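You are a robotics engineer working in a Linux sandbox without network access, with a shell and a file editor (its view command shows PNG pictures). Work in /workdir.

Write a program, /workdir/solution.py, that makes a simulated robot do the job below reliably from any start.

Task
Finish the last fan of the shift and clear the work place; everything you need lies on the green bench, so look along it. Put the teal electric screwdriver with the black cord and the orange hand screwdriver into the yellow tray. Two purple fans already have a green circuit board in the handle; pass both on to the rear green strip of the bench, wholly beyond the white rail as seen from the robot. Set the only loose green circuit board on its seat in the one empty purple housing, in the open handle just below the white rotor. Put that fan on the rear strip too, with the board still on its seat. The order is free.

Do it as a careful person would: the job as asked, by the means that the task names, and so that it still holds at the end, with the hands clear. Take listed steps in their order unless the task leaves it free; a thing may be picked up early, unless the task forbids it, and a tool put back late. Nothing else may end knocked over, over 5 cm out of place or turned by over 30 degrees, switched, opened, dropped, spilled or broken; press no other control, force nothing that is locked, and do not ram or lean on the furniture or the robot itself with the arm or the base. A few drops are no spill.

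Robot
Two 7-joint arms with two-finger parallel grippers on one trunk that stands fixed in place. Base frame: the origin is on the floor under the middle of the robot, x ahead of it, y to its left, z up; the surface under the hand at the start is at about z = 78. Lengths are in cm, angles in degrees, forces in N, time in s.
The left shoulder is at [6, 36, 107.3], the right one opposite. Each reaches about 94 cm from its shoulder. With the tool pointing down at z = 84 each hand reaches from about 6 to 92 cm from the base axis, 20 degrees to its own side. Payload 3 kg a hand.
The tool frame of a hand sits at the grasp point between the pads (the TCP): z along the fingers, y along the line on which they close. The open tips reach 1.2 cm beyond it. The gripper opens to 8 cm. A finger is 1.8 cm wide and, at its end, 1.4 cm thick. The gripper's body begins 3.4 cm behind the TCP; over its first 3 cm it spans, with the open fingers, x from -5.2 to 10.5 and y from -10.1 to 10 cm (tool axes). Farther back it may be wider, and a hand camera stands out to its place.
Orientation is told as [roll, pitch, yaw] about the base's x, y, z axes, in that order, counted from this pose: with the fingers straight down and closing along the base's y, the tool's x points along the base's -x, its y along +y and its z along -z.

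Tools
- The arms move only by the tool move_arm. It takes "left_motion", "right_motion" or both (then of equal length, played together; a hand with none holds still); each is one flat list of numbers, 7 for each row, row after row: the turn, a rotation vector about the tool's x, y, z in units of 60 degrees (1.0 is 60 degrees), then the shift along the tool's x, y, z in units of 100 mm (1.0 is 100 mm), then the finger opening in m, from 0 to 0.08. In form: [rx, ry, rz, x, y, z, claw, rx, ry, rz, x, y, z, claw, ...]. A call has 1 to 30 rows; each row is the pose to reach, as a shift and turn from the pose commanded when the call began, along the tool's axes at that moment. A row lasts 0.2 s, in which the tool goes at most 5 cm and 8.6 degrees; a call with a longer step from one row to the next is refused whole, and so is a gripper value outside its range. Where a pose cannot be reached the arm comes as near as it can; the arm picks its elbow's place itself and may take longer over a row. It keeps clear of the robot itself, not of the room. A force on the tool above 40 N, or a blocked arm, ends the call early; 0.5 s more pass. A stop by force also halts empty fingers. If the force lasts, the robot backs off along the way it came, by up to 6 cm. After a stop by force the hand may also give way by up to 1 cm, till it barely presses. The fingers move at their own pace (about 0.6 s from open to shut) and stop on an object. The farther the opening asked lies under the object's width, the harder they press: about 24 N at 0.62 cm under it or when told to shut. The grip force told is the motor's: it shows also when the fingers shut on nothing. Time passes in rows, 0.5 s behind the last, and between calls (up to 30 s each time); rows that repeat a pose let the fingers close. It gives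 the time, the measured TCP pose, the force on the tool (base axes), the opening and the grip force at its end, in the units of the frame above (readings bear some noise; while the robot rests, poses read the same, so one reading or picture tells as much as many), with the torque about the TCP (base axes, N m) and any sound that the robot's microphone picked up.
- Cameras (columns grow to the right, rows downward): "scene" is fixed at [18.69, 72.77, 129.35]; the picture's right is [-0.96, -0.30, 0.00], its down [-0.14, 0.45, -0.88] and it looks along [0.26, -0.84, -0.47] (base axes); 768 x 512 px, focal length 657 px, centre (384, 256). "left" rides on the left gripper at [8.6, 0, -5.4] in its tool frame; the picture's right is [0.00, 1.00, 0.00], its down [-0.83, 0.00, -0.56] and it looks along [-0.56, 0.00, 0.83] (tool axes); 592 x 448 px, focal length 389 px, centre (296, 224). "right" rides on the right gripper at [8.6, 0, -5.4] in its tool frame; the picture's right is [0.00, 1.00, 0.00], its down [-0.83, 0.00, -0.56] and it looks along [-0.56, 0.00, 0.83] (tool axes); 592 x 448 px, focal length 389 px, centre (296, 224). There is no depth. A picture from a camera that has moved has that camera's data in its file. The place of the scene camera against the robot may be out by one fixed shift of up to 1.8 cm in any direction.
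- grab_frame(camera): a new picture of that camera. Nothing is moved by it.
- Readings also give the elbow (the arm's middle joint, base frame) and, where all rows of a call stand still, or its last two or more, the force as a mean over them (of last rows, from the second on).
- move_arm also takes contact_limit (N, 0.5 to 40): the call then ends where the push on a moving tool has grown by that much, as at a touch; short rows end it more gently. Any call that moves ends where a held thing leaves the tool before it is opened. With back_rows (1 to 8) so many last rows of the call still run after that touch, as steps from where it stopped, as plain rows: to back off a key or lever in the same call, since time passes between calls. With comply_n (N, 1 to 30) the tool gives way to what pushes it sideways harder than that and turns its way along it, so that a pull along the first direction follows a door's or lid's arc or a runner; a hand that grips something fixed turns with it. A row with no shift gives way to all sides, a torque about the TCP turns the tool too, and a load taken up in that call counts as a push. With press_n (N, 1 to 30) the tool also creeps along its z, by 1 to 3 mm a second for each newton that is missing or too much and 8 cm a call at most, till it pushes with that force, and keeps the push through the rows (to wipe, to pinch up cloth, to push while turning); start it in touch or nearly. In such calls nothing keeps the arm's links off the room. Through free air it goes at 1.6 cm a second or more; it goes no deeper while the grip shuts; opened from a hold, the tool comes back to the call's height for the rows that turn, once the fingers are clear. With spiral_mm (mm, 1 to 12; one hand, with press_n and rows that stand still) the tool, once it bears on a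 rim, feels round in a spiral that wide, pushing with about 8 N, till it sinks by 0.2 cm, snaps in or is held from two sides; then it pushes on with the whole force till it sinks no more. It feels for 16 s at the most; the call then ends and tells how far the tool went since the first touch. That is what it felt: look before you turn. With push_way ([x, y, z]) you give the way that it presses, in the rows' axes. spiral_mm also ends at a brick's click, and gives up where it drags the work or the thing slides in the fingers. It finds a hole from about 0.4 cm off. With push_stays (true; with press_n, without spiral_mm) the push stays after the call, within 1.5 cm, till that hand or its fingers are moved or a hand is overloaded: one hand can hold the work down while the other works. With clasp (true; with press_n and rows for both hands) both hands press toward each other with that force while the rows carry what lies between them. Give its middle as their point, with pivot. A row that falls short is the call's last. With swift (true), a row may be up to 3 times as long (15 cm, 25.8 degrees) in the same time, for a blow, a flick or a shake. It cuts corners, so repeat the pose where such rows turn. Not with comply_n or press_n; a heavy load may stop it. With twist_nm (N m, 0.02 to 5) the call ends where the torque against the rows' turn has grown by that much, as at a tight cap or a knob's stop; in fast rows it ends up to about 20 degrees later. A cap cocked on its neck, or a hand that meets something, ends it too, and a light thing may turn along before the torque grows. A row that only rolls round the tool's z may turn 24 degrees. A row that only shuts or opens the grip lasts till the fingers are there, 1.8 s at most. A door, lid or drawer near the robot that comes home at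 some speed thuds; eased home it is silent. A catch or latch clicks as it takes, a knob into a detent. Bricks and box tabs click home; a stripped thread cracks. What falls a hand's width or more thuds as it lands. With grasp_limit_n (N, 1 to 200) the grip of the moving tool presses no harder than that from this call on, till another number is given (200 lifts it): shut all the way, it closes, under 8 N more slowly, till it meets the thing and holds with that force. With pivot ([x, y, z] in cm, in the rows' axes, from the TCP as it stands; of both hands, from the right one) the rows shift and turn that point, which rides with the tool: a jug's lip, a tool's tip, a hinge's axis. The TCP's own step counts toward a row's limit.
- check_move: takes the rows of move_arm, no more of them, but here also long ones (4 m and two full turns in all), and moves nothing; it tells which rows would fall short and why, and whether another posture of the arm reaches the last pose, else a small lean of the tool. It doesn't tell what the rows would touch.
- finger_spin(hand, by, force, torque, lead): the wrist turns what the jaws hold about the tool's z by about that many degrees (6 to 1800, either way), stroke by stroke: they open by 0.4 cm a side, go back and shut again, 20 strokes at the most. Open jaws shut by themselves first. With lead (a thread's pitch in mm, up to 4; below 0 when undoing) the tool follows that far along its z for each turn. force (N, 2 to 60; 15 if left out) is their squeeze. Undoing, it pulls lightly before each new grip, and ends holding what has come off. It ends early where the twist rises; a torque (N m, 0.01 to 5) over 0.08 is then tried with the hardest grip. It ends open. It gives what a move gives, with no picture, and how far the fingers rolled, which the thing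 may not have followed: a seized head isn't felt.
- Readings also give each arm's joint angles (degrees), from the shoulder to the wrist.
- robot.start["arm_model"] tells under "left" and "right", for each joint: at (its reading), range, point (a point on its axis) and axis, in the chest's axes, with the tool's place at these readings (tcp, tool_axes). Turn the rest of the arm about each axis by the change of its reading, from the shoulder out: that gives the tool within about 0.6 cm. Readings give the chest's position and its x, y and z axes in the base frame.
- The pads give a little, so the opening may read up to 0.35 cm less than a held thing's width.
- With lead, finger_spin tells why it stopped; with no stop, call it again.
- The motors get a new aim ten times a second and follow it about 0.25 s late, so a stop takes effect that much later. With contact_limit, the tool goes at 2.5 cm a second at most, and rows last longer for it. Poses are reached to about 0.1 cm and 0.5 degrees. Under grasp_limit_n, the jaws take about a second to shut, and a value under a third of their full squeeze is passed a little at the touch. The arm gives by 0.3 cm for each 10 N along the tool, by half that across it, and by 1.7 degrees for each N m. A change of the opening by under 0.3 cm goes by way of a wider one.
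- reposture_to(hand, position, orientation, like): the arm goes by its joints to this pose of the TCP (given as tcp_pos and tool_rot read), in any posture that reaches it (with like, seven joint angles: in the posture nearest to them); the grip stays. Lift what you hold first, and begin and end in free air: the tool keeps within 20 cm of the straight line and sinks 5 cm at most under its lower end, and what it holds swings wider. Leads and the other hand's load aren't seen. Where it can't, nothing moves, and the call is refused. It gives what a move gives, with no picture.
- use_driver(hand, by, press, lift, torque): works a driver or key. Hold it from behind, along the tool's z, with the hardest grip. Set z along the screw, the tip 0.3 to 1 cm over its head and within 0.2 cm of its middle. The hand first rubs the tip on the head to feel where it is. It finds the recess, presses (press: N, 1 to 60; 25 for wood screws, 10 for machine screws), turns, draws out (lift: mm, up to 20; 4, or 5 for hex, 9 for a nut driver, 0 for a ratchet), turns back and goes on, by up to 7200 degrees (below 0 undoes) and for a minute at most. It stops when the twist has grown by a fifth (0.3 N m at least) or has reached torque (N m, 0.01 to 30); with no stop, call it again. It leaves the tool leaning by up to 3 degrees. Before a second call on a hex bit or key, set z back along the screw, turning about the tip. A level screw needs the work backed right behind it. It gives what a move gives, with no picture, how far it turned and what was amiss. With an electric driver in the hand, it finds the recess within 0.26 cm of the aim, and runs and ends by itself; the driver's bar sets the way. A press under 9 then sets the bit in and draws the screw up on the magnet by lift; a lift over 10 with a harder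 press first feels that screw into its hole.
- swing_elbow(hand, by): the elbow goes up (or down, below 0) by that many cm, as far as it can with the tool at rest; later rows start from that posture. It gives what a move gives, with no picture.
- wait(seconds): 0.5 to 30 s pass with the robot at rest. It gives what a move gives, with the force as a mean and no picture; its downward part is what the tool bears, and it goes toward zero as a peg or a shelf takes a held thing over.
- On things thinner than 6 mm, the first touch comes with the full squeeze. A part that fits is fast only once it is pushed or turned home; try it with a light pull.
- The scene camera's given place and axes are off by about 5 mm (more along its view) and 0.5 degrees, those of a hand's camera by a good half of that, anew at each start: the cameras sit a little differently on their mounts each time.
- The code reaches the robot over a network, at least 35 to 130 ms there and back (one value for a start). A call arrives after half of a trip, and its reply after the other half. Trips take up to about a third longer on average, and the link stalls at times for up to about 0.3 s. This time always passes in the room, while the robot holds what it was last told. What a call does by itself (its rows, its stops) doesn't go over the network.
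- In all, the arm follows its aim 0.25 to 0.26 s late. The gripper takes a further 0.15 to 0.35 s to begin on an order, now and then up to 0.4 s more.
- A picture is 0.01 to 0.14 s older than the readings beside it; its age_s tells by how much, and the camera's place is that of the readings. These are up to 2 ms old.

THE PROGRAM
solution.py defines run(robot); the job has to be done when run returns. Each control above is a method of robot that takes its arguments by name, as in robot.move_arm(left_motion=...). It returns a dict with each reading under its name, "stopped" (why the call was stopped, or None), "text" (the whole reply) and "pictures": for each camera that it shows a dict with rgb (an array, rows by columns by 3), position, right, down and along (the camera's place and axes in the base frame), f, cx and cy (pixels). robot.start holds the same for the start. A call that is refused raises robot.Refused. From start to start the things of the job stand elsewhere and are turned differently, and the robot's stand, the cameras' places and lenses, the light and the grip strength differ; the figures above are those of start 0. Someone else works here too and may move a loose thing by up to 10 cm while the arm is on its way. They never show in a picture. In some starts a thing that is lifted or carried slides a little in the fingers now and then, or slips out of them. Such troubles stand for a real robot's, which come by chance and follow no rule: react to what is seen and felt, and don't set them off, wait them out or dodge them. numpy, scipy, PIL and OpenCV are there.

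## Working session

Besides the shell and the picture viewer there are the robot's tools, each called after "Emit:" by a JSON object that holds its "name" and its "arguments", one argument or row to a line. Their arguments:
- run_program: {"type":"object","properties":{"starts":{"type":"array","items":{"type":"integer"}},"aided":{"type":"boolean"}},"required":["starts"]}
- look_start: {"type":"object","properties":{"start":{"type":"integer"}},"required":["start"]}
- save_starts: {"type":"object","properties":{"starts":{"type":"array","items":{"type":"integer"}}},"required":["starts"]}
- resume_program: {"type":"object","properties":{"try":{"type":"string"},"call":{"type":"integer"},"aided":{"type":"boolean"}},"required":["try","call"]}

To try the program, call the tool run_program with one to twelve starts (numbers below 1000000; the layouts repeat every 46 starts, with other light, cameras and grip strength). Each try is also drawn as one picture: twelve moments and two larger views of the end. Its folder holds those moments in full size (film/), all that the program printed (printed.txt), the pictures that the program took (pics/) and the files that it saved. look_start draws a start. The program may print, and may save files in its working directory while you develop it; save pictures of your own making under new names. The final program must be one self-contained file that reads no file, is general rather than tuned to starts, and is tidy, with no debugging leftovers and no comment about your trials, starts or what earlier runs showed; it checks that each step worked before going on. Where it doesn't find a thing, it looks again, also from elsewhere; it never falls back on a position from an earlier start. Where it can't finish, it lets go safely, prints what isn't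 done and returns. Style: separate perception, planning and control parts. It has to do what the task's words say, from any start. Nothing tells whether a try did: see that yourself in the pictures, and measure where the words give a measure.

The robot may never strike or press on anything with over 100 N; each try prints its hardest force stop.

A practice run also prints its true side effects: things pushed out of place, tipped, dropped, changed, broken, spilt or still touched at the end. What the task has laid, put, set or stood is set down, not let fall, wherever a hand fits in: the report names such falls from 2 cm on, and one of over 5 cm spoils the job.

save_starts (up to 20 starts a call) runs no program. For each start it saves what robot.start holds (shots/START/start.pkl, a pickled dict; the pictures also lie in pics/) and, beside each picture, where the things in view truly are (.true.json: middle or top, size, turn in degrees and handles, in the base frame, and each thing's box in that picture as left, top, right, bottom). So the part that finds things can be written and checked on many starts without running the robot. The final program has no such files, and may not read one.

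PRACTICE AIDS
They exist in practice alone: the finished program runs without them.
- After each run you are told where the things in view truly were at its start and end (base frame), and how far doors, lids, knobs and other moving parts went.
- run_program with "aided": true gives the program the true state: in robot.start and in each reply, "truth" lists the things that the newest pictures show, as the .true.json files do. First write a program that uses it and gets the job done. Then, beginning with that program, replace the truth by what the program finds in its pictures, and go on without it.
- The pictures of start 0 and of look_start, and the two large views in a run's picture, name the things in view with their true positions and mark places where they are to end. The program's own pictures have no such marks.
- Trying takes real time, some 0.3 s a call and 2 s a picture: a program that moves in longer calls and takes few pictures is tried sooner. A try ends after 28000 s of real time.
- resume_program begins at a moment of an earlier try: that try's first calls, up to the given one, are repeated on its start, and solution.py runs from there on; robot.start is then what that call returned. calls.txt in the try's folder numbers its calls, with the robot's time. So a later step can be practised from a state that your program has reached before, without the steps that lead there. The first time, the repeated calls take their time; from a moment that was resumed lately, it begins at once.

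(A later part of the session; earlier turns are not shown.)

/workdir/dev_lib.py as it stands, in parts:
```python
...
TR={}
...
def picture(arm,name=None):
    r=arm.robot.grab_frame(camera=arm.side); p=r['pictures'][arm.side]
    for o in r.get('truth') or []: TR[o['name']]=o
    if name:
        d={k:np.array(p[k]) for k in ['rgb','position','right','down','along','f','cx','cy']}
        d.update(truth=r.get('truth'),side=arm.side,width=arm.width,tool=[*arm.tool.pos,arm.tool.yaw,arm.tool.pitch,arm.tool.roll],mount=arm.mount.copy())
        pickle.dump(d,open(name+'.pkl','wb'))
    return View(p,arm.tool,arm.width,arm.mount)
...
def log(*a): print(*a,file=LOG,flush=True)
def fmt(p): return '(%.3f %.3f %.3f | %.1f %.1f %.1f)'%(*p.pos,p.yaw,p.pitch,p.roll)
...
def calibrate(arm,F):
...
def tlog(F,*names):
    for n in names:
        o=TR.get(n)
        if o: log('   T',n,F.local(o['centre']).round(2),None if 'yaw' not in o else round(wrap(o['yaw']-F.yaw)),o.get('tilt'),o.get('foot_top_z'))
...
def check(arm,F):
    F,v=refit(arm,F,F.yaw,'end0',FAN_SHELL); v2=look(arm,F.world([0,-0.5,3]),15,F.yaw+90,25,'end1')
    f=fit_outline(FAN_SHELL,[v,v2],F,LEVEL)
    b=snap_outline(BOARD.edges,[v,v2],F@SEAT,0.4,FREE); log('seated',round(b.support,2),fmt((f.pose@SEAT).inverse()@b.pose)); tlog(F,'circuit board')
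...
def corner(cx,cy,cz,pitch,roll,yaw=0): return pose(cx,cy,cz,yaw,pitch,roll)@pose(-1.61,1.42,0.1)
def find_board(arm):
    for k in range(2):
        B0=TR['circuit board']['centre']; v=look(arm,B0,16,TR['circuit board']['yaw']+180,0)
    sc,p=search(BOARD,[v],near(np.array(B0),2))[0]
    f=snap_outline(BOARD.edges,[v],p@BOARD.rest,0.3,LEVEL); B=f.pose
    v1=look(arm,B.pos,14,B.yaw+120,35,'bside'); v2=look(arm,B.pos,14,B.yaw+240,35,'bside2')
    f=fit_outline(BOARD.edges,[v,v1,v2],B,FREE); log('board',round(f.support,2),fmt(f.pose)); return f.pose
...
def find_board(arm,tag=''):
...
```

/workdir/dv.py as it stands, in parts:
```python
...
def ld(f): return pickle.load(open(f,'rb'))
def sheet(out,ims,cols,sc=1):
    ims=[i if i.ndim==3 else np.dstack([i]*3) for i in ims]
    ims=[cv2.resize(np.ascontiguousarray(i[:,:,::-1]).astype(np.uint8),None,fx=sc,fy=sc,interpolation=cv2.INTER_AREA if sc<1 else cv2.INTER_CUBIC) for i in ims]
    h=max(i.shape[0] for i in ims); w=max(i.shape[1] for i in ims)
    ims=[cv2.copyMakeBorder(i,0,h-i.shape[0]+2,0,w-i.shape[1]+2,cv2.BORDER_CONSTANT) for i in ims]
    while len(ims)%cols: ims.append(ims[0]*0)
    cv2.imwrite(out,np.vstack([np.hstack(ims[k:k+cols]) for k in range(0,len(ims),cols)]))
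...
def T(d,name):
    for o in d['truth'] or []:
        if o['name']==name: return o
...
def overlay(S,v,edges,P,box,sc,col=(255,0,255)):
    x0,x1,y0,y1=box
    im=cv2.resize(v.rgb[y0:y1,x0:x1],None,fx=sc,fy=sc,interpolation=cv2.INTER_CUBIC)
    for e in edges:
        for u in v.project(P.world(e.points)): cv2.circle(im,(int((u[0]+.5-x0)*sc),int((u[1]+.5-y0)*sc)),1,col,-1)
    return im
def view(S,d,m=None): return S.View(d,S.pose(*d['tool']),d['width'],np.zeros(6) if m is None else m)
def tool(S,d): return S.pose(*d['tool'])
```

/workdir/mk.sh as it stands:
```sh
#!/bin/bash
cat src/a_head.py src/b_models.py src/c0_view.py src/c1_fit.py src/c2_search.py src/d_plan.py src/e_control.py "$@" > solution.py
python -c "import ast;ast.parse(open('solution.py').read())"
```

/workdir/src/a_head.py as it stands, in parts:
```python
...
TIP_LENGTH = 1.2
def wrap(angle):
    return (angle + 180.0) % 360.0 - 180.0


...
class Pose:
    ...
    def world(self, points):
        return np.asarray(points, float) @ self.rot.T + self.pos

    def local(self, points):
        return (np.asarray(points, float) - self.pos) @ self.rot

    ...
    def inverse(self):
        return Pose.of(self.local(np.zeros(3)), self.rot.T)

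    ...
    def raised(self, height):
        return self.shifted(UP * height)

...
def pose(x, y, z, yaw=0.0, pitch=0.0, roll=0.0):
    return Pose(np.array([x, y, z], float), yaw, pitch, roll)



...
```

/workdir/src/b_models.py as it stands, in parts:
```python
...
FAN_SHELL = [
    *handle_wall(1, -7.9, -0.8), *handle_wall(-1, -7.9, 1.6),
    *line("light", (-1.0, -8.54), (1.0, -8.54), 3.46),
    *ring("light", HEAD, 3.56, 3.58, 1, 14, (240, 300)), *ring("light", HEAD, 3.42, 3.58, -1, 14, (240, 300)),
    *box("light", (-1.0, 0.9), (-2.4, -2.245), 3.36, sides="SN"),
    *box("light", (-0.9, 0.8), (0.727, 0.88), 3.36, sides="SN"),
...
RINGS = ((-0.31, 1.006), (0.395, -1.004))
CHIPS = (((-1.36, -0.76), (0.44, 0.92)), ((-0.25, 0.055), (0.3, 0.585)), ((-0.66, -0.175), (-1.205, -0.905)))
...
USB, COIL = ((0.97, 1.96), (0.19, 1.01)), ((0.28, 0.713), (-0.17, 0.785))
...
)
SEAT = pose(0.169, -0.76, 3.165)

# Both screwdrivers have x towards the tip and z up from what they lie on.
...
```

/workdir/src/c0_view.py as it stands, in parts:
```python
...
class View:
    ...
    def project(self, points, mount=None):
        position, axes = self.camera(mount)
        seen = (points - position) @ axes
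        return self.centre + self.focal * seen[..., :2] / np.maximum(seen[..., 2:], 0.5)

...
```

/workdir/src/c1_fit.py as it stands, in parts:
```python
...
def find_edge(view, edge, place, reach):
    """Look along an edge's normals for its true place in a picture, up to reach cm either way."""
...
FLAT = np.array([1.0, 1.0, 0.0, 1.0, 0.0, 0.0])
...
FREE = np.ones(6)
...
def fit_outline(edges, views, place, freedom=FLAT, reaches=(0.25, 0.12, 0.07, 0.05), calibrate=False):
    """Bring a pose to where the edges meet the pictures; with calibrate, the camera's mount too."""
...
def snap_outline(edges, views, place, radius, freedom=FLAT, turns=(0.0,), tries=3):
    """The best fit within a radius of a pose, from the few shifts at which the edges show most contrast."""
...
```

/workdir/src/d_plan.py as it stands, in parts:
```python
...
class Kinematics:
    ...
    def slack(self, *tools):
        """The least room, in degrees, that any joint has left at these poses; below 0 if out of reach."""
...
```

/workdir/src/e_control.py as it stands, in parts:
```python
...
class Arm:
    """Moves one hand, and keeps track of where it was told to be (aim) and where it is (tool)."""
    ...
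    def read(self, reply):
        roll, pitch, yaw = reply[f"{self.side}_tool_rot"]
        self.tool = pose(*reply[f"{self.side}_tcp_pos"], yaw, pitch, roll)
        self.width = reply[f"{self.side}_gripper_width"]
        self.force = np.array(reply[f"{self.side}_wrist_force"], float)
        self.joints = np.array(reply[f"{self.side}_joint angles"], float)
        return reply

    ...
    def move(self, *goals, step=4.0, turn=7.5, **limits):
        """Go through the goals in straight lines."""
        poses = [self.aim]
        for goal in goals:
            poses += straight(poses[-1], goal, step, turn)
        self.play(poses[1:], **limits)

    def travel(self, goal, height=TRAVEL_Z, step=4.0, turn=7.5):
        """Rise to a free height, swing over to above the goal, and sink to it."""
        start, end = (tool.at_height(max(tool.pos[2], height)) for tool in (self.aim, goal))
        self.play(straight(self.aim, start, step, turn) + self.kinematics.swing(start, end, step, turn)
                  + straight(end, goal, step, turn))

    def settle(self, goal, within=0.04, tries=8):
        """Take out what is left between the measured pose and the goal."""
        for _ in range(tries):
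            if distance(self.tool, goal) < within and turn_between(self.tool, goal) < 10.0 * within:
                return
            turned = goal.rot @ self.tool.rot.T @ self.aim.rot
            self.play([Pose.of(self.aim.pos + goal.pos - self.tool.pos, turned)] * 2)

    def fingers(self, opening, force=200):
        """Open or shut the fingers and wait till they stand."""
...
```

Emit:
{"name": "run_program", "arguments": {
  "starts": [2,4],
  "aided": true
}}

```text
start 2: the program ran to its end; ended at 315 s after 216 calls; force stops 0; side effects: none; picture: runs/021_start2/film.png
truly, at the start (base frame, cm): electric screwdriver middle [34.8, -25.9, 79.9], turned 7.0 degrees; yellow tray middle [54.6, -41.8, 80.0], turned -10.0 degrees; hand screwdriver middle [55.1, 30.9, 79.5], turned 89.0 degrees; right finished fan housing middle [68.0, 18.7, 81.3], turned -93.0 degrees; rear bench strip top [89.0, 1.0, 78.0], turned -90.0 degrees; left finished fan housing middle [68.0, 28.0, 81.3], turned -96.0 degrees; circuit board middle [60.7, -1.1, 78.4], turned -145.0 degrees; current fan board seat top [47.3, 3.2, 80.8], turned 132.0 degrees; current fan housing middle [47.0, 2.5, 80.5], turned 132.0 degrees; screw middle [46.5, -17.0, 80.1], turned -32.0 degrees; screw middle [46.6, -16.4, 80.1], turned -70.0 degrees; screw middle [46.7, -15.8, 80.1], turned -48.0 degrees; screw middle [46.8, -15.2, 80.1], turned -28.0 degrees; screw middle [47.0, -14.6, 80.1], turned -29.0 degrees; screw middle [46.3, -14.5, 80.1], turned -57.0 degrees; screw middle [47.1, -14.0, 80.1], turned -23.0 degrees
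truly, at the end (base frame, cm): electric screwdriver middle [34.8, -25.9, 79.9], turned 7.0 degrees; yellow tray middle [54.6, -41.8, 80.0], turned -10.0 degrees; hand screwdriver middle [55.1, 30.9, 79.5], turned 89.0 degrees; right finished fan housing middle [68.0, 18.7, 81.3], turned -93.0 degrees; rear bench strip top [89.0, 1.0, 78.0], turned -90.0 degrees; left finished fan housing middle [68.0, 28.0, 81.3], turned -96.0 degrees; circuit board middle [60.8, -1.4, 78.4], turned -148.0 degrees; current fan board seat top [47.3, 3.2, 80.8], turned 132.0 degrees; current fan housing middle [47.0, 2.5, 80.5], turned 132.0 degrees; fitted circuit board middle [67.3, 18.5, 82.1], turned -93.0 degrees; screw tray middle [48.2, -14.9, 79.5], turned -100.0 degrees; right finished fan rotor middle [72.8, 18.5, 82.8], turned to -0.0 degrees (shut 0.0, open 360.0); fitted circuit board middle [67.3, 27.8, 82.1], turned -96.0 degrees; left finished fan rotor middle [72.8, 27.5, 82.8], turned to -0.0 degrees (shut 0.0, open 360.0); screwdriver cord middle [43.6, -63.8, 78.6]; screwdriver plug middle [62.6, -71.0, 86.5], turned -90.0 degrees
truly, parts that move: current fan rotor turns from 0 (shut) to 360 (open) degrees: 0 at the start, 0 to 0 on the way, 0 at the end; screwdriver bit turns from 0 (shut) to 360 (open) degrees: -0 at the start, -0 to -0 on the way, -0 at the end; torque ring turns from 0 (shut) to 180 (open) degrees: 45 at the start, 45 to 45 on the way, 45 at the end; start lever turns from 0 (shut) to 8 (open) degrees: -0 at the start, -0 to -0 on the way, -0 at the end; direction switch slides from 0 (shut) to 14 (open) mm: 0 at the start, 0 to 0 on the way, 0 at the end; right finished fan rotor turns from 0 (shut) to 360 (open) degrees: -0 at the start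, -0 to -0 on the way, -0 at the end; left finished fan rotor turns from 0 (shut) to 360 (open) degrees: -0 at the start, -0 to -0 on the way, -0 at the end

start 4: the program ran to its end; ended at 305 s after 212 calls; force stops 0; side effects: none; picture: runs/021_start4/film.png
truly, at the start (base frame, cm): electric screwdriver middle [34.7, -16.0, 79.9], turned 7.0 degrees; yellow tray middle [55.8, -29.7, 80.0], turned -91.0 degrees; hand screwdriver middle [43.9, 32.3, 79.5], turned -175.0 degrees; right finished fan housing middle [68.0, 28.7, 81.3], turned -93.0 degrees; rear bench strip top [89.0, 11.0, 78.0], turned -90.0 degrees; left finished fan housing middle [68.0, 38.0, 81.3], turned -96.0 degrees; circuit board middle [61.8, 8.0, 78.4], turned 147.0 degrees; current fan board seat top [45.9, 13.9, 80.8], turned -68.0 degrees; current fan housing middle [46.4, 14.4, 80.5], turned -68.0 degrees; current fan rotor middle [50.9, 16.2, 82.0], turned to 0.0 degrees (shut 0.0, open 360.0); motor lead middle [44.5, 15.1, 81.6]; display lead middle [45.3, 12.9, 81.6]; narrow motor plug middle [41.7, 13.7, 80.8], turned 46.0 degrees; wide display plug middle [42.4, 11.9, 80.8], turned 17.0 degrees; wide display plug middle [63.3, 28.7, 81.6], turned 57.0 degrees; display lead middle [66.3, 28.0, 82.4]
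truly, at the end (base frame, cm): electric screwdriver middle [34.7, -16.0, 79.9], turned 7.0 degrees; yellow tray middle [55.8, -29.7, 80.0], turned -91.0 degrees; hand screwdriver middle [43.9, 32.3, 79.5], turned -175.0 degrees; right finished fan housing middle [68.0, 28.7, 81.3], turned -93.0 degrees; rear bench strip top [89.0, 11.0, 78.0], turned -90.0 degrees; left finished fan housing middle [68.0, 38.0, 81.3], turned -96.0 degrees; circuit board middle [61.8, 8.5, 78.4], turned 138.0 degrees; current fan housing middle [46.4, 14.4, 80.5], turned -68.0 degrees; current fan rotor middle [50.9, 16.2, 82.0], turned to 0.0 degrees (shut 0.0, open 360.0); display lead middle [66.3, 28.0, 82.4]; screw tray middle [48.2, -4.9, 79.5], turned -100.0 degrees; wide display plug middle [63.3, 28.7, 81.6], turned 57.0 degrees; fitted circuit board middle [67.3, 28.5, 82.1], turned -93.0 degrees; right finished fan rotor middle [72.8, 28.5, 82.8], turned to -0.0 degrees (shut 0.0, open 360.0); motor lead middle [67.2, 30.5, 82.6]; narrow motor plug middle [65.6, 31.5, 81.5], turned -93.0 degrees
truly, parts that move: current fan rotor turns from 0 (shut) to 360 (open) degrees: 0 at the start, 0 to 0 on the way, 0 at the end; torque ring turns from 0 (shut) to 180 (open) degrees: 45 at the start, 45 to 45 on the way, 45 at the end; screwdriver bit turns from 0 (shut) to 360 (open) degrees: -0 at the start, -0 to -0 on the way, -0 at the end; direction switch slides from 0 (shut) to 14 (open) mm: 0 at the start, 0 to 0 on the way, 0 at the end; start lever turns from 0 (shut) to 8 (open) degrees: -0 at the start, -0 to -0 on the way, -0 at the end; right finished fan rotor turns from 0 (shut) to 360 (open) degrees: -0 at the start, -0 to -0 on the way, -0 at the end
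```

```bash
cd /workdir; cat runs/021_start*/log.txt
```

```text
cal [0.97, 0.98, 0.98, 0.97] 0.97 [-0.21  0.23  0.18 -0.03  0.32  0.14]
board 0.96 (60.823 -0.951 78.439 | -144.2 12.6 0.0)
  TRIAL -0.95 0.3 8 pre (-0.854 -0.611 1.593 | 179.9 0.1 0.0) tilt 12 F 0.4 w 0.93 F 0.4 w 0.9 tilt 12 z 80.4
board 0.95 (60.845 -0.828 78.424 | -143.3 9.2 3.4)
  TRIAL -1.1 0.3 8 pre (-1.085 -0.695 1.506 | 179.9 -0.0 -0.0) tilt 9 F -0.4 w 0.9 F 0.2 w 0.9 tilt 9 z 80.4
board 0.95 (60.906 -0.856 78.406 | -142.8 9.1 3.5)
  TRIAL -1.27 0.3 8 pre (-1.277 -0.592 1.520 | -179.6 -0.0 0.1) tilt 9 F 0.1 w 0.88 F 1.1 w 0.88 tilt 9 z 80.4
board 0.93 (60.842 -0.950 78.448 | -143.1 9.2 3.4)
  TRIAL -0.95 0.22 8 pre (-1.000 -0.635 1.501 | -180.0 0.1 -0.2) tilt 9 F -0.1 w 0.93 F -0.1 w 0.93 tilt 9 z 80.4
board 0.95 (60.903 -0.991 78.420 | -142.4 9.2 3.2)
  TRIAL -1.1 0.22 8 pre (-1.148 -0.574 1.469 | -180.0 0.1 -0.4) tilt 9 F 0.3 w 0.88 F 0.2 w 0.88 tilt 9 z 80.5
board 0.95 (60.897 -1.018 78.407 | -142.7 9.4 3.5)
  TRIAL -1.27 0.22 8 pre (-1.251 -0.608 1.357 | -180.0 -0.3 0.3) tilt 9 F -0.4 w 0.91 F 0.4 w 0.91 tilt 9 z 80.5
board 0.89 (60.911 -1.062 78.436 | -143.8 9.0 3.2)
  TRIAL -0.95 0.15 8 pre (-1.003 -0.608 1.410 | -179.9 0.2 -0.2) tilt 6 F 2.1 w 0.9 F 1.6 w 0.9 tilt 6 z 80.3
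board 0.92 (60.880 -1.109 78.398 | -144.7 9.0 3.2)
  TRIAL -1.1 0.15 8 pre (-1.183 -0.570 1.439 | -180.0 0.1 0.0) tilt 4 F 1.0 w 0.9 F -0.3 w 0.9 tilt 2 z 80.5
board 0.96 (60.914 -1.263 78.453 | -146.2 12.6 0.1)
  TRIAL -1.27 0.15 8 pre (-1.236 -0.506 1.403 | 180.0 0.3 -0.1) tilt 12 F -0.1 w 0.92 F 0.6 w 0.92 tilt 12 z 80.5
cal [0.98, 0.97, 0.98, 0.96] 0.96 [-0.17 -0.2   0.34 -0.05 -0.08 -0.04]
board 0.94 (61.924 7.980 78.429 | 147.1 12.4 0.1)
  TRIAL -0.95 0.3 8 pre (-0.949 -0.632 1.534 | -179.5 -0.1 0.1) tilt 12 F 0.6 w 0.92 F 0.0 w 0.92 tilt 11 z 80.4
board 0.91 (61.888 7.925 78.441 | 148.4 8.4 3.4)
  TRIAL -1.1 0.3 8 pre (-1.112 -0.572 1.468 | -179.8 0.0 0.1) tilt 9 F 0.5 w 0.91 F 0.1 w 0.91 tilt 9 z 80.4
board 0.92 (61.971 7.938 78.425 | 148.7 8.7 3.5)
  TRIAL -1.27 0.3 8 pre (-1.201 -0.547 1.577 | 179.9 0.1 -0.0) tilt 9 F 0.2 w 0.91 F 0.0 w 0.91 tilt 9 z 80.5
board 0.91 (62.067 7.842 78.399 | 148.6 8.6 3.4)
  TRIAL -0.95 0.22 8 pre (-0.999 -0.644 1.459 | -179.9 -0.4 0.1) tilt 2 F 2.6 w 0.0 F 4.1 w 0.0 tilt 12 z 78.4
board 0.9 (61.975 8.230 78.442 | 142.8 8.3 3.4)
  TRIAL -1.1 0.22 8 pre (-1.112 -0.635 1.503 | -179.8 0.1 -0.2) tilt 9 F -0.2 w 0.93 F -0.2 w 0.93 tilt 9 z 80.4
board 0.9 (62.030 8.276 78.429 | 143.4 8.7 3.4)
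  TRIAL -1.27 0.22 8 pre (-1.231 -0.583 1.488 | -180.0 -0.2 -0.1) tilt 9 F 0.6 w 0.89 F -0.4 w 0.89 tilt 9 z 80.4
board 0.89 (62.005 8.232 78.412 | 143.1 8.4 3.6)
  TRIAL -0.95 0.15 8 pre (-0.979 -0.568 1.449 | 179.8 0.2 -0.0) tilt 7 F 1.5 w 0.9 F 2.5 w 0.9 tilt 8 z 80.3
board 0.91 (61.956 8.222 78.414 | 141.1 8.7 3.6)
  TRIAL -1.1 0.15 8 pre (-1.184 -0.549 1.460 | 179.7 -0.4 -0.0) tilt 8 F 1.6 w 0.9 F 0.3 w 0.9 tilt 5 z 80.5
board 0.88 (61.921 8.348 78.439 | 139.0 8.7 3.6)
  TRIAL -1.27 0.15 8 pre (-1.231 -0.525 1.346 | 179.8 -0.0 0.1) tilt 9 F 0.6 w 0.95 F 0.3 w 0.89 tilt 9 z 80.5
```

```bash
cd /workdir; cat > t25.py <<'E'
from dv import *
import t9
S=t9.S
line,ring,box=S.line,S.ring,S.box
data=[]
for r in ('021_start2','021_start4'):
    for k in range(9):
        d=ld(f'runs/{r}/ref{k}.pkl'); B=S.pose(*ld(f'runs/{r}/B{k}.pk')); data.append((view(S,d,d['mount']),B))
d=ld('runs/019_start2/pre.pkl'); data.append((view(S,d,d['mount']),S.pose(60.808,-0.972,78.442,-144.3,11.8,0.5)))
E=[*box("ungreen",(1.05,1.9),(0.17,1.03),0.15,sides="SN",spacing=.08),*box("ungreen",(0.97,1.96),(0.3,0.9),0.27,sides="W",spacing=.08),*box("light",(0.97,1.96),(0.3,0.9),0.27,sides="E",spacing=.08),
 *box("ungreen",(0.98,1.585),(-1.3,-0.6),0.0,sides="E",spacing=.08),*box("ungreen",(1.05,1.55),(-1.355,-0.552),0.525,sides="NS",spacing=.08),*box("light",(0.98,1.585),(-1.3,-0.6),0.525,sides="W",spacing=.08),
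 *box("warmth",(0.28,0.713),(-0.17,0.785),0.15,sides="NSW",spacing=.08),*ring("warmth",S.RINGS[0],0.24,0,count=20),*ring("light",S.RINGS[0],0.11,0,-1),
 *box("ungreen",*S.CHIPS[1],0.14,sides="NS"),*box("ungreen",*S.CHIPS[2],0.09,sides="NS"),
 *box("light",(-1.584,-0.955),(-1.0,-0.2),0.525,sides="E",spacing=.08),*box("light",(-1.53,-1.01),(-1.0,-0.2),0.525,-1,sides="EW",spacing=.08)]
for e in E:
    bs=[];ws=[]
    for v,F in data:
        px,nm,w,seen=S.find_edge(v,e,F,0.08); p0=v.project(F.world(e.points))
        sc=np.sum((v.project(F.world(e.points+.01*e.normals))-p0)*nm,1)/.01
        b=np.sum((px-p0)*nm,1)/sc
        if (w>.2).any(): bs.append(np.median(b[w>.2]))
        ws.append(w.mean())
    print(e.layer,e.points.mean(0).round(2),e.normals[0].round(1),'dn %.3f sd %.3f w %.2f'%(np.median(bs),np.std(bs),np.mean(ws)) if bs else '')
ims=[]
for v,F in (data[0],data[10]):
    c=v.project(F.pos); x,y=int(c[0]),int(c[1]); ims.append(overlay(S,v,E,F,(x-70,x+70,y-70,y+70),5))
sheet('v/a.png',ims,2)
E
python t25.py
```

```text
ungreen [1.48 0.17 0.15] [-0.  1.  0.] dn -0.014 sd 0.035 w 0.98
ungreen [1.48 1.03 0.15] [-0. -1.  0.] dn -0.035 sd 0.032 w 0.97
ungreen [0.97 0.6  0.27] [1. 0. 0.] dn -0.084 sd 0.047 w 0.60
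light [1.96 0.6  0.27] [-1.  0.  0.] dn -0.075 sd 0.080 w 0.51
ungreen [ 1.58 -0.95  0.  ] [-1.  0.  0.] dn 0.050 sd 0.025 w 1.00
ungreen [ 1.3  -0.55  0.52] [-0. -1.  0.] dn 0.023 sd 0.032 w 1.00
ungreen [ 1.3  -1.36  0.52] [-0.  1.  0.] dn 0.000 sd 0.032 w 1.00
light [ 0.98 -0.95  0.52] [1. 0. 0.] dn -0.030 sd 0.024 w 0.88
warmth [0.5  0.78 0.15] [-0. -1.  0.] dn 0.001 sd 0.033 w 1.00
warmth [ 0.5  -0.17  0.15] [-0.  1.  0.] dn 0.012 sd 0.024 w 1.00
warmth [0.28 0.31 0.15] [1. 0. 0.] dn -0.074 sd 0.017 w 1.00
warmth [-0.31  1.01  0.  ] [-1.  -0.2  0. ] dn -0.016 sd 0.017 w 0.96
light [-0.31  1.01  0.  ] [ 1.   0.3 -0. ] dn -0.010 sd 0.008 w 0.95
ungreen [-0.1   0.58  0.14] [-0. -1.  0.] dn -0.029 sd 0.026 w 0.97
ungreen [-0.1   0.3   0.14] [-0.  1.  0.] dn -0.011 sd 0.032 w 0.97
ungreen [-0.42 -0.9   0.09] [-0. -1.  0.] dn -0.018 sd 0.029 w 0.98
ungreen [-0.42 -1.2   0.09] [-0.  1.  0.] dn -0.036 sd 0.028 w 0.97
light [-0.95 -0.6   0.53] [-1.  0.  0.] dn 0.042 sd 0.025 w 0.92
light [-1.01 -0.6   0.53] [1. 0. 0.] dn -0.066 sd 0.026 w 0.93
light [-1.53 -0.6   0.53] [-1.  0.  0.] dn -0.010 sd 0.030 w 0.87
```

View /workdir/v/a.png

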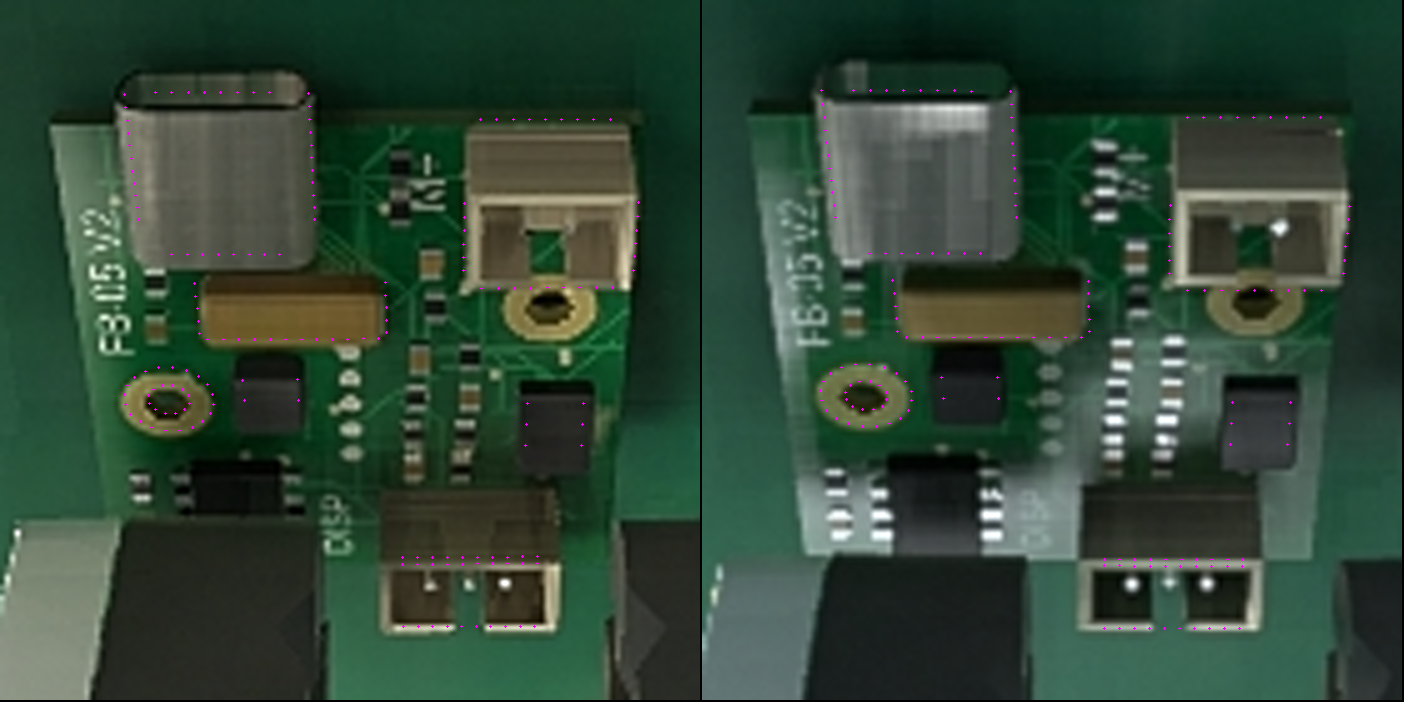

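```bash
cd /workdir; python - <<'E'
s=open('src/b_models.py').read()
s=s.replace('''SEAT = pose(0.169, -0.76, 3.165)
''','''# What the hand's own camera sees of a held board, looking over the USB socket at a slant.
HELD_BOARD = [edge for layer, xs, ys, z, inside, sides in (
    ("ungreen", (1.05, 1.9), (0.156, 1.065), 0.15, 1, "SN"), ("ungreen", (0.89, 1.9), (0.3, 0.9), 0.27, 1, "W"),
    ("ungreen", (1.0, 1.535), (-1.3, -0.6), 0.0, 1, "E"), ("ungreen", (1.05, 1.55), (-1.355, -0.575), 0.525, 1, "SN"),
    ("light", (0.95, 1.55), (-1.3, -0.6), 0.525, 1, "W"), ("warmth", (0.206, 0.68), (-0.158, 0.785), 0.15, 1, "SNW"),
    ("ungreen", (-0.25, 0.055), (0.29, 0.614), 0.14, 1, "SN"), ("ungreen", (-0.66, -0.175), (-1.24, -0.887), 0.09, 1, "SN"),
    ("light", (-1.52, -0.997), (-0.95, -0.25), 0.525, 1, "E"), ("light", (-1.52, -1.076), (-0.95, -0.25), 0.525, -1, "EW"),
) for edge in box(layer, xs, ys, z, inside, sides, 0.08)] + ring("warmth", RINGS[0], 0.256, 0.0, 1, 20)
SEAT = pose(0.169, -0.76, 3.165)
''')
open('src/b_models.py','w').write(s)
E
cat > t26.py <<'E'
from dv import *
import t9
S=t9.S
for r in ('021_start2','021_start4'):
    for k in range(9):
        d=ld(f'runs/{r}/ref{k}.pkl'); B=S.pose(*ld(f'runs/{r}/B{k}.pk')); v=view(S,d,d['mount'])
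        f=S.snap_outline(S.HELD_BOARD,[v],B,0.2,S.FREE); g=B.inverse()@f.pose@S.pose(0,0,0)
        t='%.2f %s %s'%(f.support,g.pos.round(2),np.round([g.yaw,g.pitch,g.roll],1))
        d=ld(f'runs/{r}/held{k}.pkl'); v=view(S,d,d['mount'])
        G=S.pose((-.95,-1.1,-1.27)[k%3],-0.6,1.48,180); P=v.tool@G.inverse()
        fs=[S.snap_outline(S.HELD_BOARD,[v],v.tool@(S.pose(0,0,1.1).inverse()@S.pose(0,0,0,0,p)@S.pose(0,0,1.1).inverse().inverse()@G.inverse()),0.2,S.FREE,tries=1) for p in (-5,0,5)]
        f=max(fs,key=lambda f:f.support); g=f.pose.inverse()@v.tool
        print(t,'| held',np.round([f.support for f in fs],2),g.pos.round(2),np.round([S.wrap(g.yaw-180),g.pitch,g.roll],1),round(f.pose.tilt,1),T(d,'circuit board')['tilt'])
for n in ('grip','s0','s1','s2','s5','s7','s8'):
    d=ld(f'runs/019_start2/{n}.pkl'); v=view(S,d,d['mount']); f=S.snap_outline(S.HELD_BOARD,[v],v.tool@S.pose(-0.9,-0.6,1.48,180).inverse(),0.2,S.FREE); g=f.pose.inverse()@v.tool
    print(n,round(f.support,2),g.pos.round(2),np.round([S.wrap(g.yaw-180),g.pitch,g.roll],1),round(f.pose.tilt,1),T(d,'circuit board')['tilt'])
E
python t26.py
```

```text
0.95 [-0.    0.01  0.  ] [ 0.2 -0.1  0.7] | held [0.89 0.89 0.89] [-0.79 -0.59  1.6 ] [-0.6 -0.2  1.1] 12.3 12
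0.95 [-0.05  0.04 -0.03] [ 0.2 -0.1  0.8] | held [0.9 0.9 0.9] [-1.05 -0.6   1.53] [-0.9  0.   1.1] 10.3 9
0.95 [-0.05 -0.    0.01] [0.2 0.2 0.5] | held [0.93 0.93 0.93] [-1.24 -0.58  1.51] [0.4 0.3 1.2] 10.5 9
0.97 [-0.04  0.03 -0.05] [ 0.2 -0.3  0.7] | held [0.93 0.93 0.93] [-0.93 -0.59  1.54] [-0.9 -1.   1.4] 9.7 9
0.96 [-0.02  0.02 -0.01] [ 0.2 -0.1  1. ] | held [0.84 0.84 0.84] [-1.11 -0.59  1.49] [0.2 0.4 1.2] 10.6 9
0.94 [-0.03  0.01  0.02] [ 0.1 -0.3  0.5] | held [0.91 0.91 0.91] [-1.2  -0.57  1.37] [ 0.6 -0.8  1.9] 10.4 9
0.95 [-0.03  0.    0.01] [ 0.3 -0.1  1. ] | held [0.89 0.89 0.89] [-0.78 -0.59  1.57] [-0.1 -4.7  1.6] 6.8 6
0.93 [-0.02  0.05  0.  ] [0.3 0.1 1. ] | held [0.89 0.89 0.89] [-0.85 -0.63  1.59] [ 0.6 -7.3 -0.3] 3.4 2
0.96 [-0.03 -0.02 -0.01] [0.1 0.3 0.8] | held [0.91 0.91 0.91] [-1.2  -0.54  1.42] [ 1.  -0.2  3.7] 12.7 12
0.84 [-0.05  0.01 -0.01] [-0.3  0.1  1.6] | held [0.92 0.93 0.93] [-0.85 -0.51  1.59] [-0.3 -0.2  2.1] 12.3 11
0.98 [-0.03  0.01 -0.05] [-0.2  0.4  1.2] | held [0.92 0.92 0.92] [-1.06 -0.51  1.54] [-0.3  0.6  1.6] 10.2 9
0.96 [-0.03  0.01 -0.04] [-0.2  0.5  1.4] | held [0.95 0.95 0.95] [-1.15 -0.52  1.62] [-0.   0.7  1.1] 10.4 9
0.95 [-0.04 -0.    0.01] [-0.2  1.   1.8] | held [0.32 0.29 0.19] [-0.6  -0.34  2.09] [ 4.3 10.7  6.9] 21.8 12
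0.97 [-0.01 -0.04 -0.  ] [-0.3  0.6  1.3] | held [0.89 0.9  0.9 ] [-1.08 -0.51  1.52] [-1.   0.2  1. ] 9.6 9
0.95 [ 0.01 -0.04  0.  ] [-0.1  0.4  1.9] | held [0.92 0.92 0.92] [-1.19 -0.5   1.49] [0.  0.2 1.6] 10.4 9
0.94 [-0.01 -0.04  0.01] [-0.4  0.8  1.5] | held [0.94 0.94 0.94] [-0.85 -0.49  1.54] [ 1.5 -1.3  2. ] 9.0 8
0.94 [ 0.01 -0.03  0.03] [-0.1  0.5  1.4] | held [0.54 0.55 0.87] [-0.71 -0.52  1.64] [  0.8 -12.    1. ] 5.5 5
0.96 [-0.05 -0.05 -0.03] [-0.3  0.1  1.2] | held [0.92 0.92 0.92] [-1.21 -0.5   1.37] [0.4 0.2 2.5] 10.7 9
grip 0.89 [-0.83 -0.56  1.55] [ 0.9 -0.5  1.6] 11.2 10
s0 0.88 [-0.85 -0.54  1.53] [ 0.5 -0.2  1.2] 29.9 29
s1 0.65 [-0.85 -0.56  1.54] [ 0.7 -0.6  1.4] 29.5 29
s2 0.73 [-0.8  -0.57  1.56] [ 0.7 -0.4  1.5] 21.6 20
s5 0.74 [-0.82 -0.57  1.55] [ 1.1 -0.7  1.4] 5.1 6
s7 0.76 [-0.84 -0.55  1.54] [ 1.  -0.7  2.1] 2.1 2
s8 0.78 [-0.81 -0.55  1.57] [ 0.3 -0.4  2. ] 2.3 2
```

```bash
cd /workdir; cat > t25.py <<'E'
from dv import *
import t9
S=t9.S
data=[]
for r in ('021_start2','021_start4'):
    for k in range(9):
        d=ld(f'runs/{r}/ref{k}.pkl'); B=S.pose(*ld(f'runs/{r}/B{k}.pk')); v=view(S,d,d['mount'])
        B=S.fit_outline(S.HELD_BOARD,[v],B,np.array([1,1,0,0,0,0])).pose
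        data.append((v,B))
for e in S.HELD_BOARD:
    bs=[];ws=[]
    for v,F in data:
        px,nm,w,seen=S.find_edge(v,e,F,0.06); p0=v.project(F.world(e.points))
        sc=np.sum((v.project(F.world(e.points+.01*e.normals))-p0)*nm,1)/.01
        b=np.sum((px-p0)*nm,1)/sc
        if (w>.2).any(): bs.append(np.median(b[w>.2]))
        ws.append(w.mean())
    print(e.layer,e.points.mean(0).round(2),e.normals[0].round(1),'dn %.3f sd %.3f w %.2f'%(np.median(bs),np.std(bs),np.mean(ws)) if bs else '')
E
python t25.py
```

```text
ungreen [1.48 0.16 0.15] [-0.  1.  0.] dn -0.002 sd 0.008 w 0.99
ungreen [1.48 1.06 0.15] [-0. -1.  0.] dn -0.001 sd 0.004 w 0.95
ungreen [0.89 0.6  0.27] [1. 0. 0.] dn -0.006 sd 0.009 w 0.80
ungreen [ 1.54 -0.95  0.  ] [-1.  0.  0.] dn -0.003 sd 0.025 w 1.00
ungreen [ 1.3  -1.36  0.52] [-0.  1.  0.] dn -0.003 sd 0.005 w 1.00
ungreen [ 1.3  -0.58  0.52] [-0. -1.  0.] dn -0.001 sd 0.011 w 1.00
light [ 0.95 -0.95  0.52] [1. 0. 0.] dn 0.016 sd 0.010 w 0.89
warmth [ 0.44 -0.16  0.15] [-0.  1.  0.] dn -0.003 sd 0.015 w 1.00
warmth [0.44 0.78 0.15] [-0. -1.  0.] dn 0.004 sd 0.007 w 1.00
warmth [0.21 0.31 0.15] [1. 0. 0.] dn -0.010 sd 0.010 w 1.00
ungreen [-0.1   0.29  0.14] [-0.  1.  0.] dn -0.005 sd 0.004 w 1.00
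ungreen [-0.1   0.61  0.14] [-0. -1.  0.] dn -0.003 sd 0.008 w 1.00
ungreen [-0.42 -1.24  0.09] [-0.  1.  0.] dn 0.000 sd 0.007 w 0.99
ungreen [-0.42 -0.89  0.09] [-0. -1.  0.] dn 0.002 sd 0.009 w 0.98
light [-1.   -0.6   0.52] [-1.  0.  0.] dn -0.006 sd 0.009 w 0.94
light [-1.08 -0.6   0.52] [1. 0. 0.] dn 0.005 sd 0.010 w 0.97
light [-1.52 -0.6   0.52] [-1.  0.  0.] dn -0.009 sd 0.010 w 0.88
warmth [-0.31  1.01  0.  ] [-1.  -0.2  0. ] dn -0.000 sd 0.003 w 0.99
```

```bash
cd /workdir; sed -i 's/("light", (0.95, 1.55), (-1.3, -0.6)/("light", (0.966, 1.55), (-1.3, -0.6)/; s/("warmth", (0.206, 0.68)/("warmth", (0.196, 0.68)/; s/(-1.52, -0.997)/(-1.51, -0.991)/; s/(-1.52, -1.076)/(-1.511, -1.071)/' src/b_models.py; python t26.py | head -4
cat >> dev_lib.py <<'E'
G0=pose(-1.1,-0.6,0.28,0,-6)@pose(0,0,TIP_LENGTH,180)
def begin2(robot,path):
    arms={s:Arm(robot,s) for s in ('left','right')}
    L,R=arms['left'],arms['right']
    for o in robot.start['truth']: TR[o['name']]=o
    park={'left':pose(42,58,112),'right':pose(42,-58,112)}
    L.travel(park['left']); R.travel(pose(40,-10,116,0,20)); R.picture()
    o=TR['current fan housing']; F=pose(*o['centre'][:2],78,o['yaw'])
    o=TR['circuit board']; B=pose(*o['centre'][:2],78.44,o['yaw'],12)
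    sl=[a.kinematics.slack(B@G0,*[F@p@G0 for p in path]) for a in (L,R)]; log('slack',np.round(sl))
    arm=R
    if sl[0]>sl[1]: R.travel(park['right']); arm=L
    return arm,calibrate(arm,F)
def pick4(arm):
    for attempt in range(3):
        arm.opening=1.5
        B=find_board(arm,str(attempt)); G=G0
        arm.travel(B@G.raised(2)); arm.move(B@G.raised(0.45),step=0.5); arm.settle(B@G.raised(0.45),0.06,3)
        arm.move(B@G,step=0.15); arm.settle(B@G,0.06,3); arm.picture('pre')
        log('pre',fmt((B@G).inverse()@arm.tool),TR['circuit board']['tilt'])
        arm.fingers(0,8); log('width',arm.width,arm.force)
        arm.move(arm.aim.raised(2),step=0.5); arm.fingers(0,16)
        if arm.width>0.7: return G
def held(arm,v,G):
    f=snap_outline(HELD_BOARD,[v],arm.tool@G.inverse(),0.2,FREE); G2=f.pose.inverse()@arm.tool
    log('    held',round(f.support,2),fmt(G2)); return G2 if f.support>0.6 else G
def watch(arm,F,G,name):
    v=arm.picture(name)
    f=snap_outline(FAN_SHELL,[v],F,0.6,FLAT,(-3,0,3)); log(name,'fan',round(f.support,2),fmt(F.inverse()@f.pose),arm.force)
    o=TR['circuit board']; b=F.inverse()@arm.tool@G.inverse(); log('    board',fmt(b),F.local(o['centre']).round(2),o.get('tilt'))
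    return (f.pose if f.support>0.5 else F),held(arm,v,G)
E
cat > dev_x.py <<'E'
def run(robot):
    path=[corner(*p) for p in [(0.2,-2.0,5.5,30,8),(0.2,-2.0,3.35,30,8),(0.7,-2.0,3.2,25,8),(1.45,-2.0,3.2,20,8),(1.5,-2.05,3.65,15,0),(2.15,-2.6,3.74,12,0),(2.15,-2.6,3.74,-3,0),(1.88,-2.0,3.7,-3,0)]]
    end=[corner(*p) for p in [(1.9,-1.95,3.48,-5,6),(1.85,-2.3,3.45,-5,6),(1.8,-2.5,3.12,0,0)]]
    arm,F=begin2(robot,path)
    G=pick4(arm)
    arm.travel(F@path[0]@G); arm.settle(F@path[0]@G,0.08,2); _,G=watch(arm,F,G,'s0'); F0=F
    for k,p in enumerate(path[1:]):
        arm.move(F@p@G,step=0.25,turn=2); arm.settle(F@p@G,0.08,2); F1,G1=watch(arm,F,G,f's{k+1}'); tlog(F0,'current fan housing')
        if k>=5: F,G=F1,G1
    for k,p in enumerate(end):
        arm.move(F@p@G,step=0.1,turn=1.5); watch(arm,F,G,f't{k}')
    arm.fingers(1.3); arm.picture('t3'); arm.move(arm.aim.raised(3),step=0.4)
    check(arm,F)
E
./mk.sh dev_lib.py dev_x.py
```

```text
0.93 [0.   0.01 0.01] [ 0.2 -0.1  0.5] | held [0.89 0.89 0.89] [-0.8  -0.6   1.59] [-0.6 -0.3  0.8] 12.3 12
0.95 [-0.04  0.04 -0.02] [ 0.2 -0.1  0.6] | held [0.89 0.89 0.89] [-1.05 -0.61  1.52] [-0.8  0.   0.8] 10.1 9
0.92 [-0.04 -0.    0.02] [0.1 0.1 0.3] | held [0.93 0.93 0.93] [-1.24 -0.59  1.5 ] [0.4 0.2 0.9] 10.3 9
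0.94 [-0.03  0.03 -0.04] [ 0.2 -0.3  0.4] | held [0.93 0.93 0.93] [-0.93 -0.59  1.53] [-0.9 -1.1  1.1] 9.5 9
```

Emit:
{"name": "run_program", "arguments": {
  "starts": [2,4],
  "aided": true
}}

```text
start 2: the program ran to its end; ended at 100 s after 67 calls; force stops 0; side effects: none; picture: runs/022_start2/film.png
truly, at the start (base frame, cm): electric screwdriver middle [34.8, -25.9, 79.9], turned 7.0 degrees; yellow tray middle [54.6, -41.8, 80.0], turned -10.0 degrees; hand screwdriver middle [55.1, 30.9, 79.5], turned 89.0 degrees; right finished fan housing middle [68.0, 18.7, 81.3], turned -93.0 degrees; rear bench strip top [89.0, 1.0, 78.0], turned -90.0 degrees; left finished fan housing middle [68.0, 28.0, 81.3], turned -96.0 degrees; circuit board middle [60.7, -1.1, 78.4], turned -145.0 degrees; current fan board seat top [47.3, 3.2, 80.8], turned 132.0 degrees; current fan housing middle [47.0, 2.5, 80.5], turned 132.0 degrees; screw middle [46.5, -17.0, 80.1], turned -32.0 degrees; screw middle [46.6, -16.4, 80.1], turned -70.0 degrees; screw middle [46.7, -15.8, 80.1], turned -48.0 degrees; screw middle [46.8, -15.2, 80.1], turned -28.0 degrees; screw middle [47.0, -14.6, 80.1], turned -29.0 degrees; screw middle [46.3, -14.5, 80.1], turned -57.0 degrees; screw middle [47.1, -14.0, 80.1], turned -23.0 degrees
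truly, at the end (base frame, cm): electric screwdriver middle [34.8, -25.9, 79.9], turned 7.0 degrees; yellow tray middle [54.6, -41.8, 80.0], turned -10.0 degrees; hand screwdriver middle [55.1, 30.9, 79.5], turned 89.0 degrees; right finished fan housing middle [68.0, 18.7, 81.3], turned -93.0 degrees; rear bench strip top [89.0, 1.0, 78.0], turned -90.0 degrees; left finished fan housing middle [68.0, 28.0, 81.3], turned -96.0 degrees; circuit board middle [47.3, 3.2, 81.2], turned 132.0 degrees; current fan board seat top [47.2, 3.2, 80.8], turned 132.0 degrees; current fan housing middle [46.9, 2.5, 80.5], turned 132.0 degrees; display lead middle [47.5, 4.3, 81.8]; motor lead middle [48.8, 1.9, 81.7]; current fan rotor middle [43.3, -0.7, 82.0], turned to 1.1 degrees (shut 0.0, open 360.0); narrow motor plug middle [50.5, 4.1, 80.9], turned 44.0 degrees; wide display plug middle [49.6, 6.1, 80.9], turned 41.0 degrees; screw middle [43.4, -12.8, 80.1], turned -55.0 degrees; screw middle [42.8, -12.6, 80.1], turned -86.0 degrees
truly, parts that move: current fan rotor turns from 0 (shut) to 360 (open) degrees: 0 at the start, 0 to 1.1 on the way, 1.1 at the end; screwdriver bit turns from 0 (shut) to 360 (open) degrees: -0 at the start, -0 to -0 on the way, -0 at the end; torque ring turns from 0 (shut) to 180 (open) degrees: 45 at the start, 45 to 45 on the way, 45 at the end; start lever turns from 0 (shut) to 8 (open) degrees: -0 at the start, -0 to -0 on the way, -0 at the end; direction switch slides from 0 (shut) to 14 (open) mm: 0 at the start, 0 to 0 on the way, 0 at the end; right finished fan rotor turns from 0 (shut) to 360 (open) degrees: -0 at the start, -0 to -0 on the way, -0 at the end

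start 4: the program ran to its end; ended at 103 s after 66 calls; force stops 0; side effects: none; picture: runs/022_start4/film.png
truly, at the start (base frame, cm): electric screwdriver middle [34.7, -16.0, 79.9], turned 7.0 degrees; yellow tray middle [55.8, -29.7, 80.0], turned -91.0 degrees; hand screwdriver middle [43.9, 32.3, 79.5], turned -175.0 degrees; right finished fan housing middle [68.0, 28.7, 81.3], turned -93.0 degrees; rear bench strip top [89.0, 11.0, 78.0], turned -90.0 degrees; left finished fan housing middle [68.0, 38.0, 81.3], turned -96.0 degrees; circuit board middle [61.8, 8.0, 78.4], turned 147.0 degrees; current fan board seat top [45.9, 13.9, 80.8], turned -68.0 degrees; current fan housing middle [46.4, 14.4, 80.5], turned -68.0 degrees; current fan rotor middle [50.9, 16.2, 82.0], turned to 0.0 degrees (shut 0.0, open 360.0); motor lead middle [44.5, 15.1, 81.6]; display lead middle [45.3, 12.9, 81.6]; narrow motor plug middle [41.7, 13.7, 80.8], turned 46.0 degrees; wide display plug middle [42.4, 11.9, 80.8], turned 17.0 degrees; wide display plug middle [63.3, 28.7, 81.6], turned 57.0 degrees; display lead middle [66.3, 28.0, 82.4]
truly, at the end (base frame, cm): electric screwdriver middle [34.7, -16.0, 79.9], turned 7.0 degrees; yellow tray middle [55.8, -29.7, 80.0], turned -91.0 degrees; hand screwdriver middle [43.9, 32.3, 79.5], turned -175.0 degrees; right finished fan housing middle [68.0, 28.7, 81.3], turned -93.0 degrees; rear bench strip top [89.0, 11.0, 78.0], turned -90.0 degrees; left finished fan housing middle [68.0, 38.0, 81.3], turned -96.0 degrees; circuit board middle [46.2, 14.2, 81.2], turned -72.0 degrees; current fan board seat top [46.3, 14.2, 80.8], turned -72.0 degrees; current fan housing middle [46.8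, 14.6, 80.5], turned -72.0 degrees; display lead middle [45.6, 13.2, 81.8]; motor lead middle [45.3, 15.9, 81.7]; current fan rotor middle [51.4, 16.2, 82.0], turned to -0.4 degrees (shut 0.0, open 360.0); narrow motor plug middle [42.8, 14.6, 80.9], turned -161.0 degrees; wide display plug middle [42.9, 12.4, 80.9], turned -161.0 degrees; screw tray middle [48.2, -4.9, 79.5], turned -100.0 degrees; wide display plug middle [63.3, 28.7, 81.6], turned 57.0 degrees
truly, parts that move: current fan rotor turns from 0 (shut) to 360 (open) degrees: 0 at the start, -0.9 to 0 on the way, -0.4 at the end; torque ring turns from 0 (shut) to 180 (open) degrees: 45 at the start, 45 to 45 on the way, 45 at the end; screwdriver bit turns from 0 (shut) to 360 (open) degrees: -0 at the start, -0 to -0 on the way, -0 at the end; direction switch slides from 0 (shut) to 14 (open) mm: 0 at the start, 0 to 0 on the way, 0 at the end; start lever turns from 0 (shut) to 8 (open) degrees: -0 at the start, -0 to -0 on the way, -0 at the end
```

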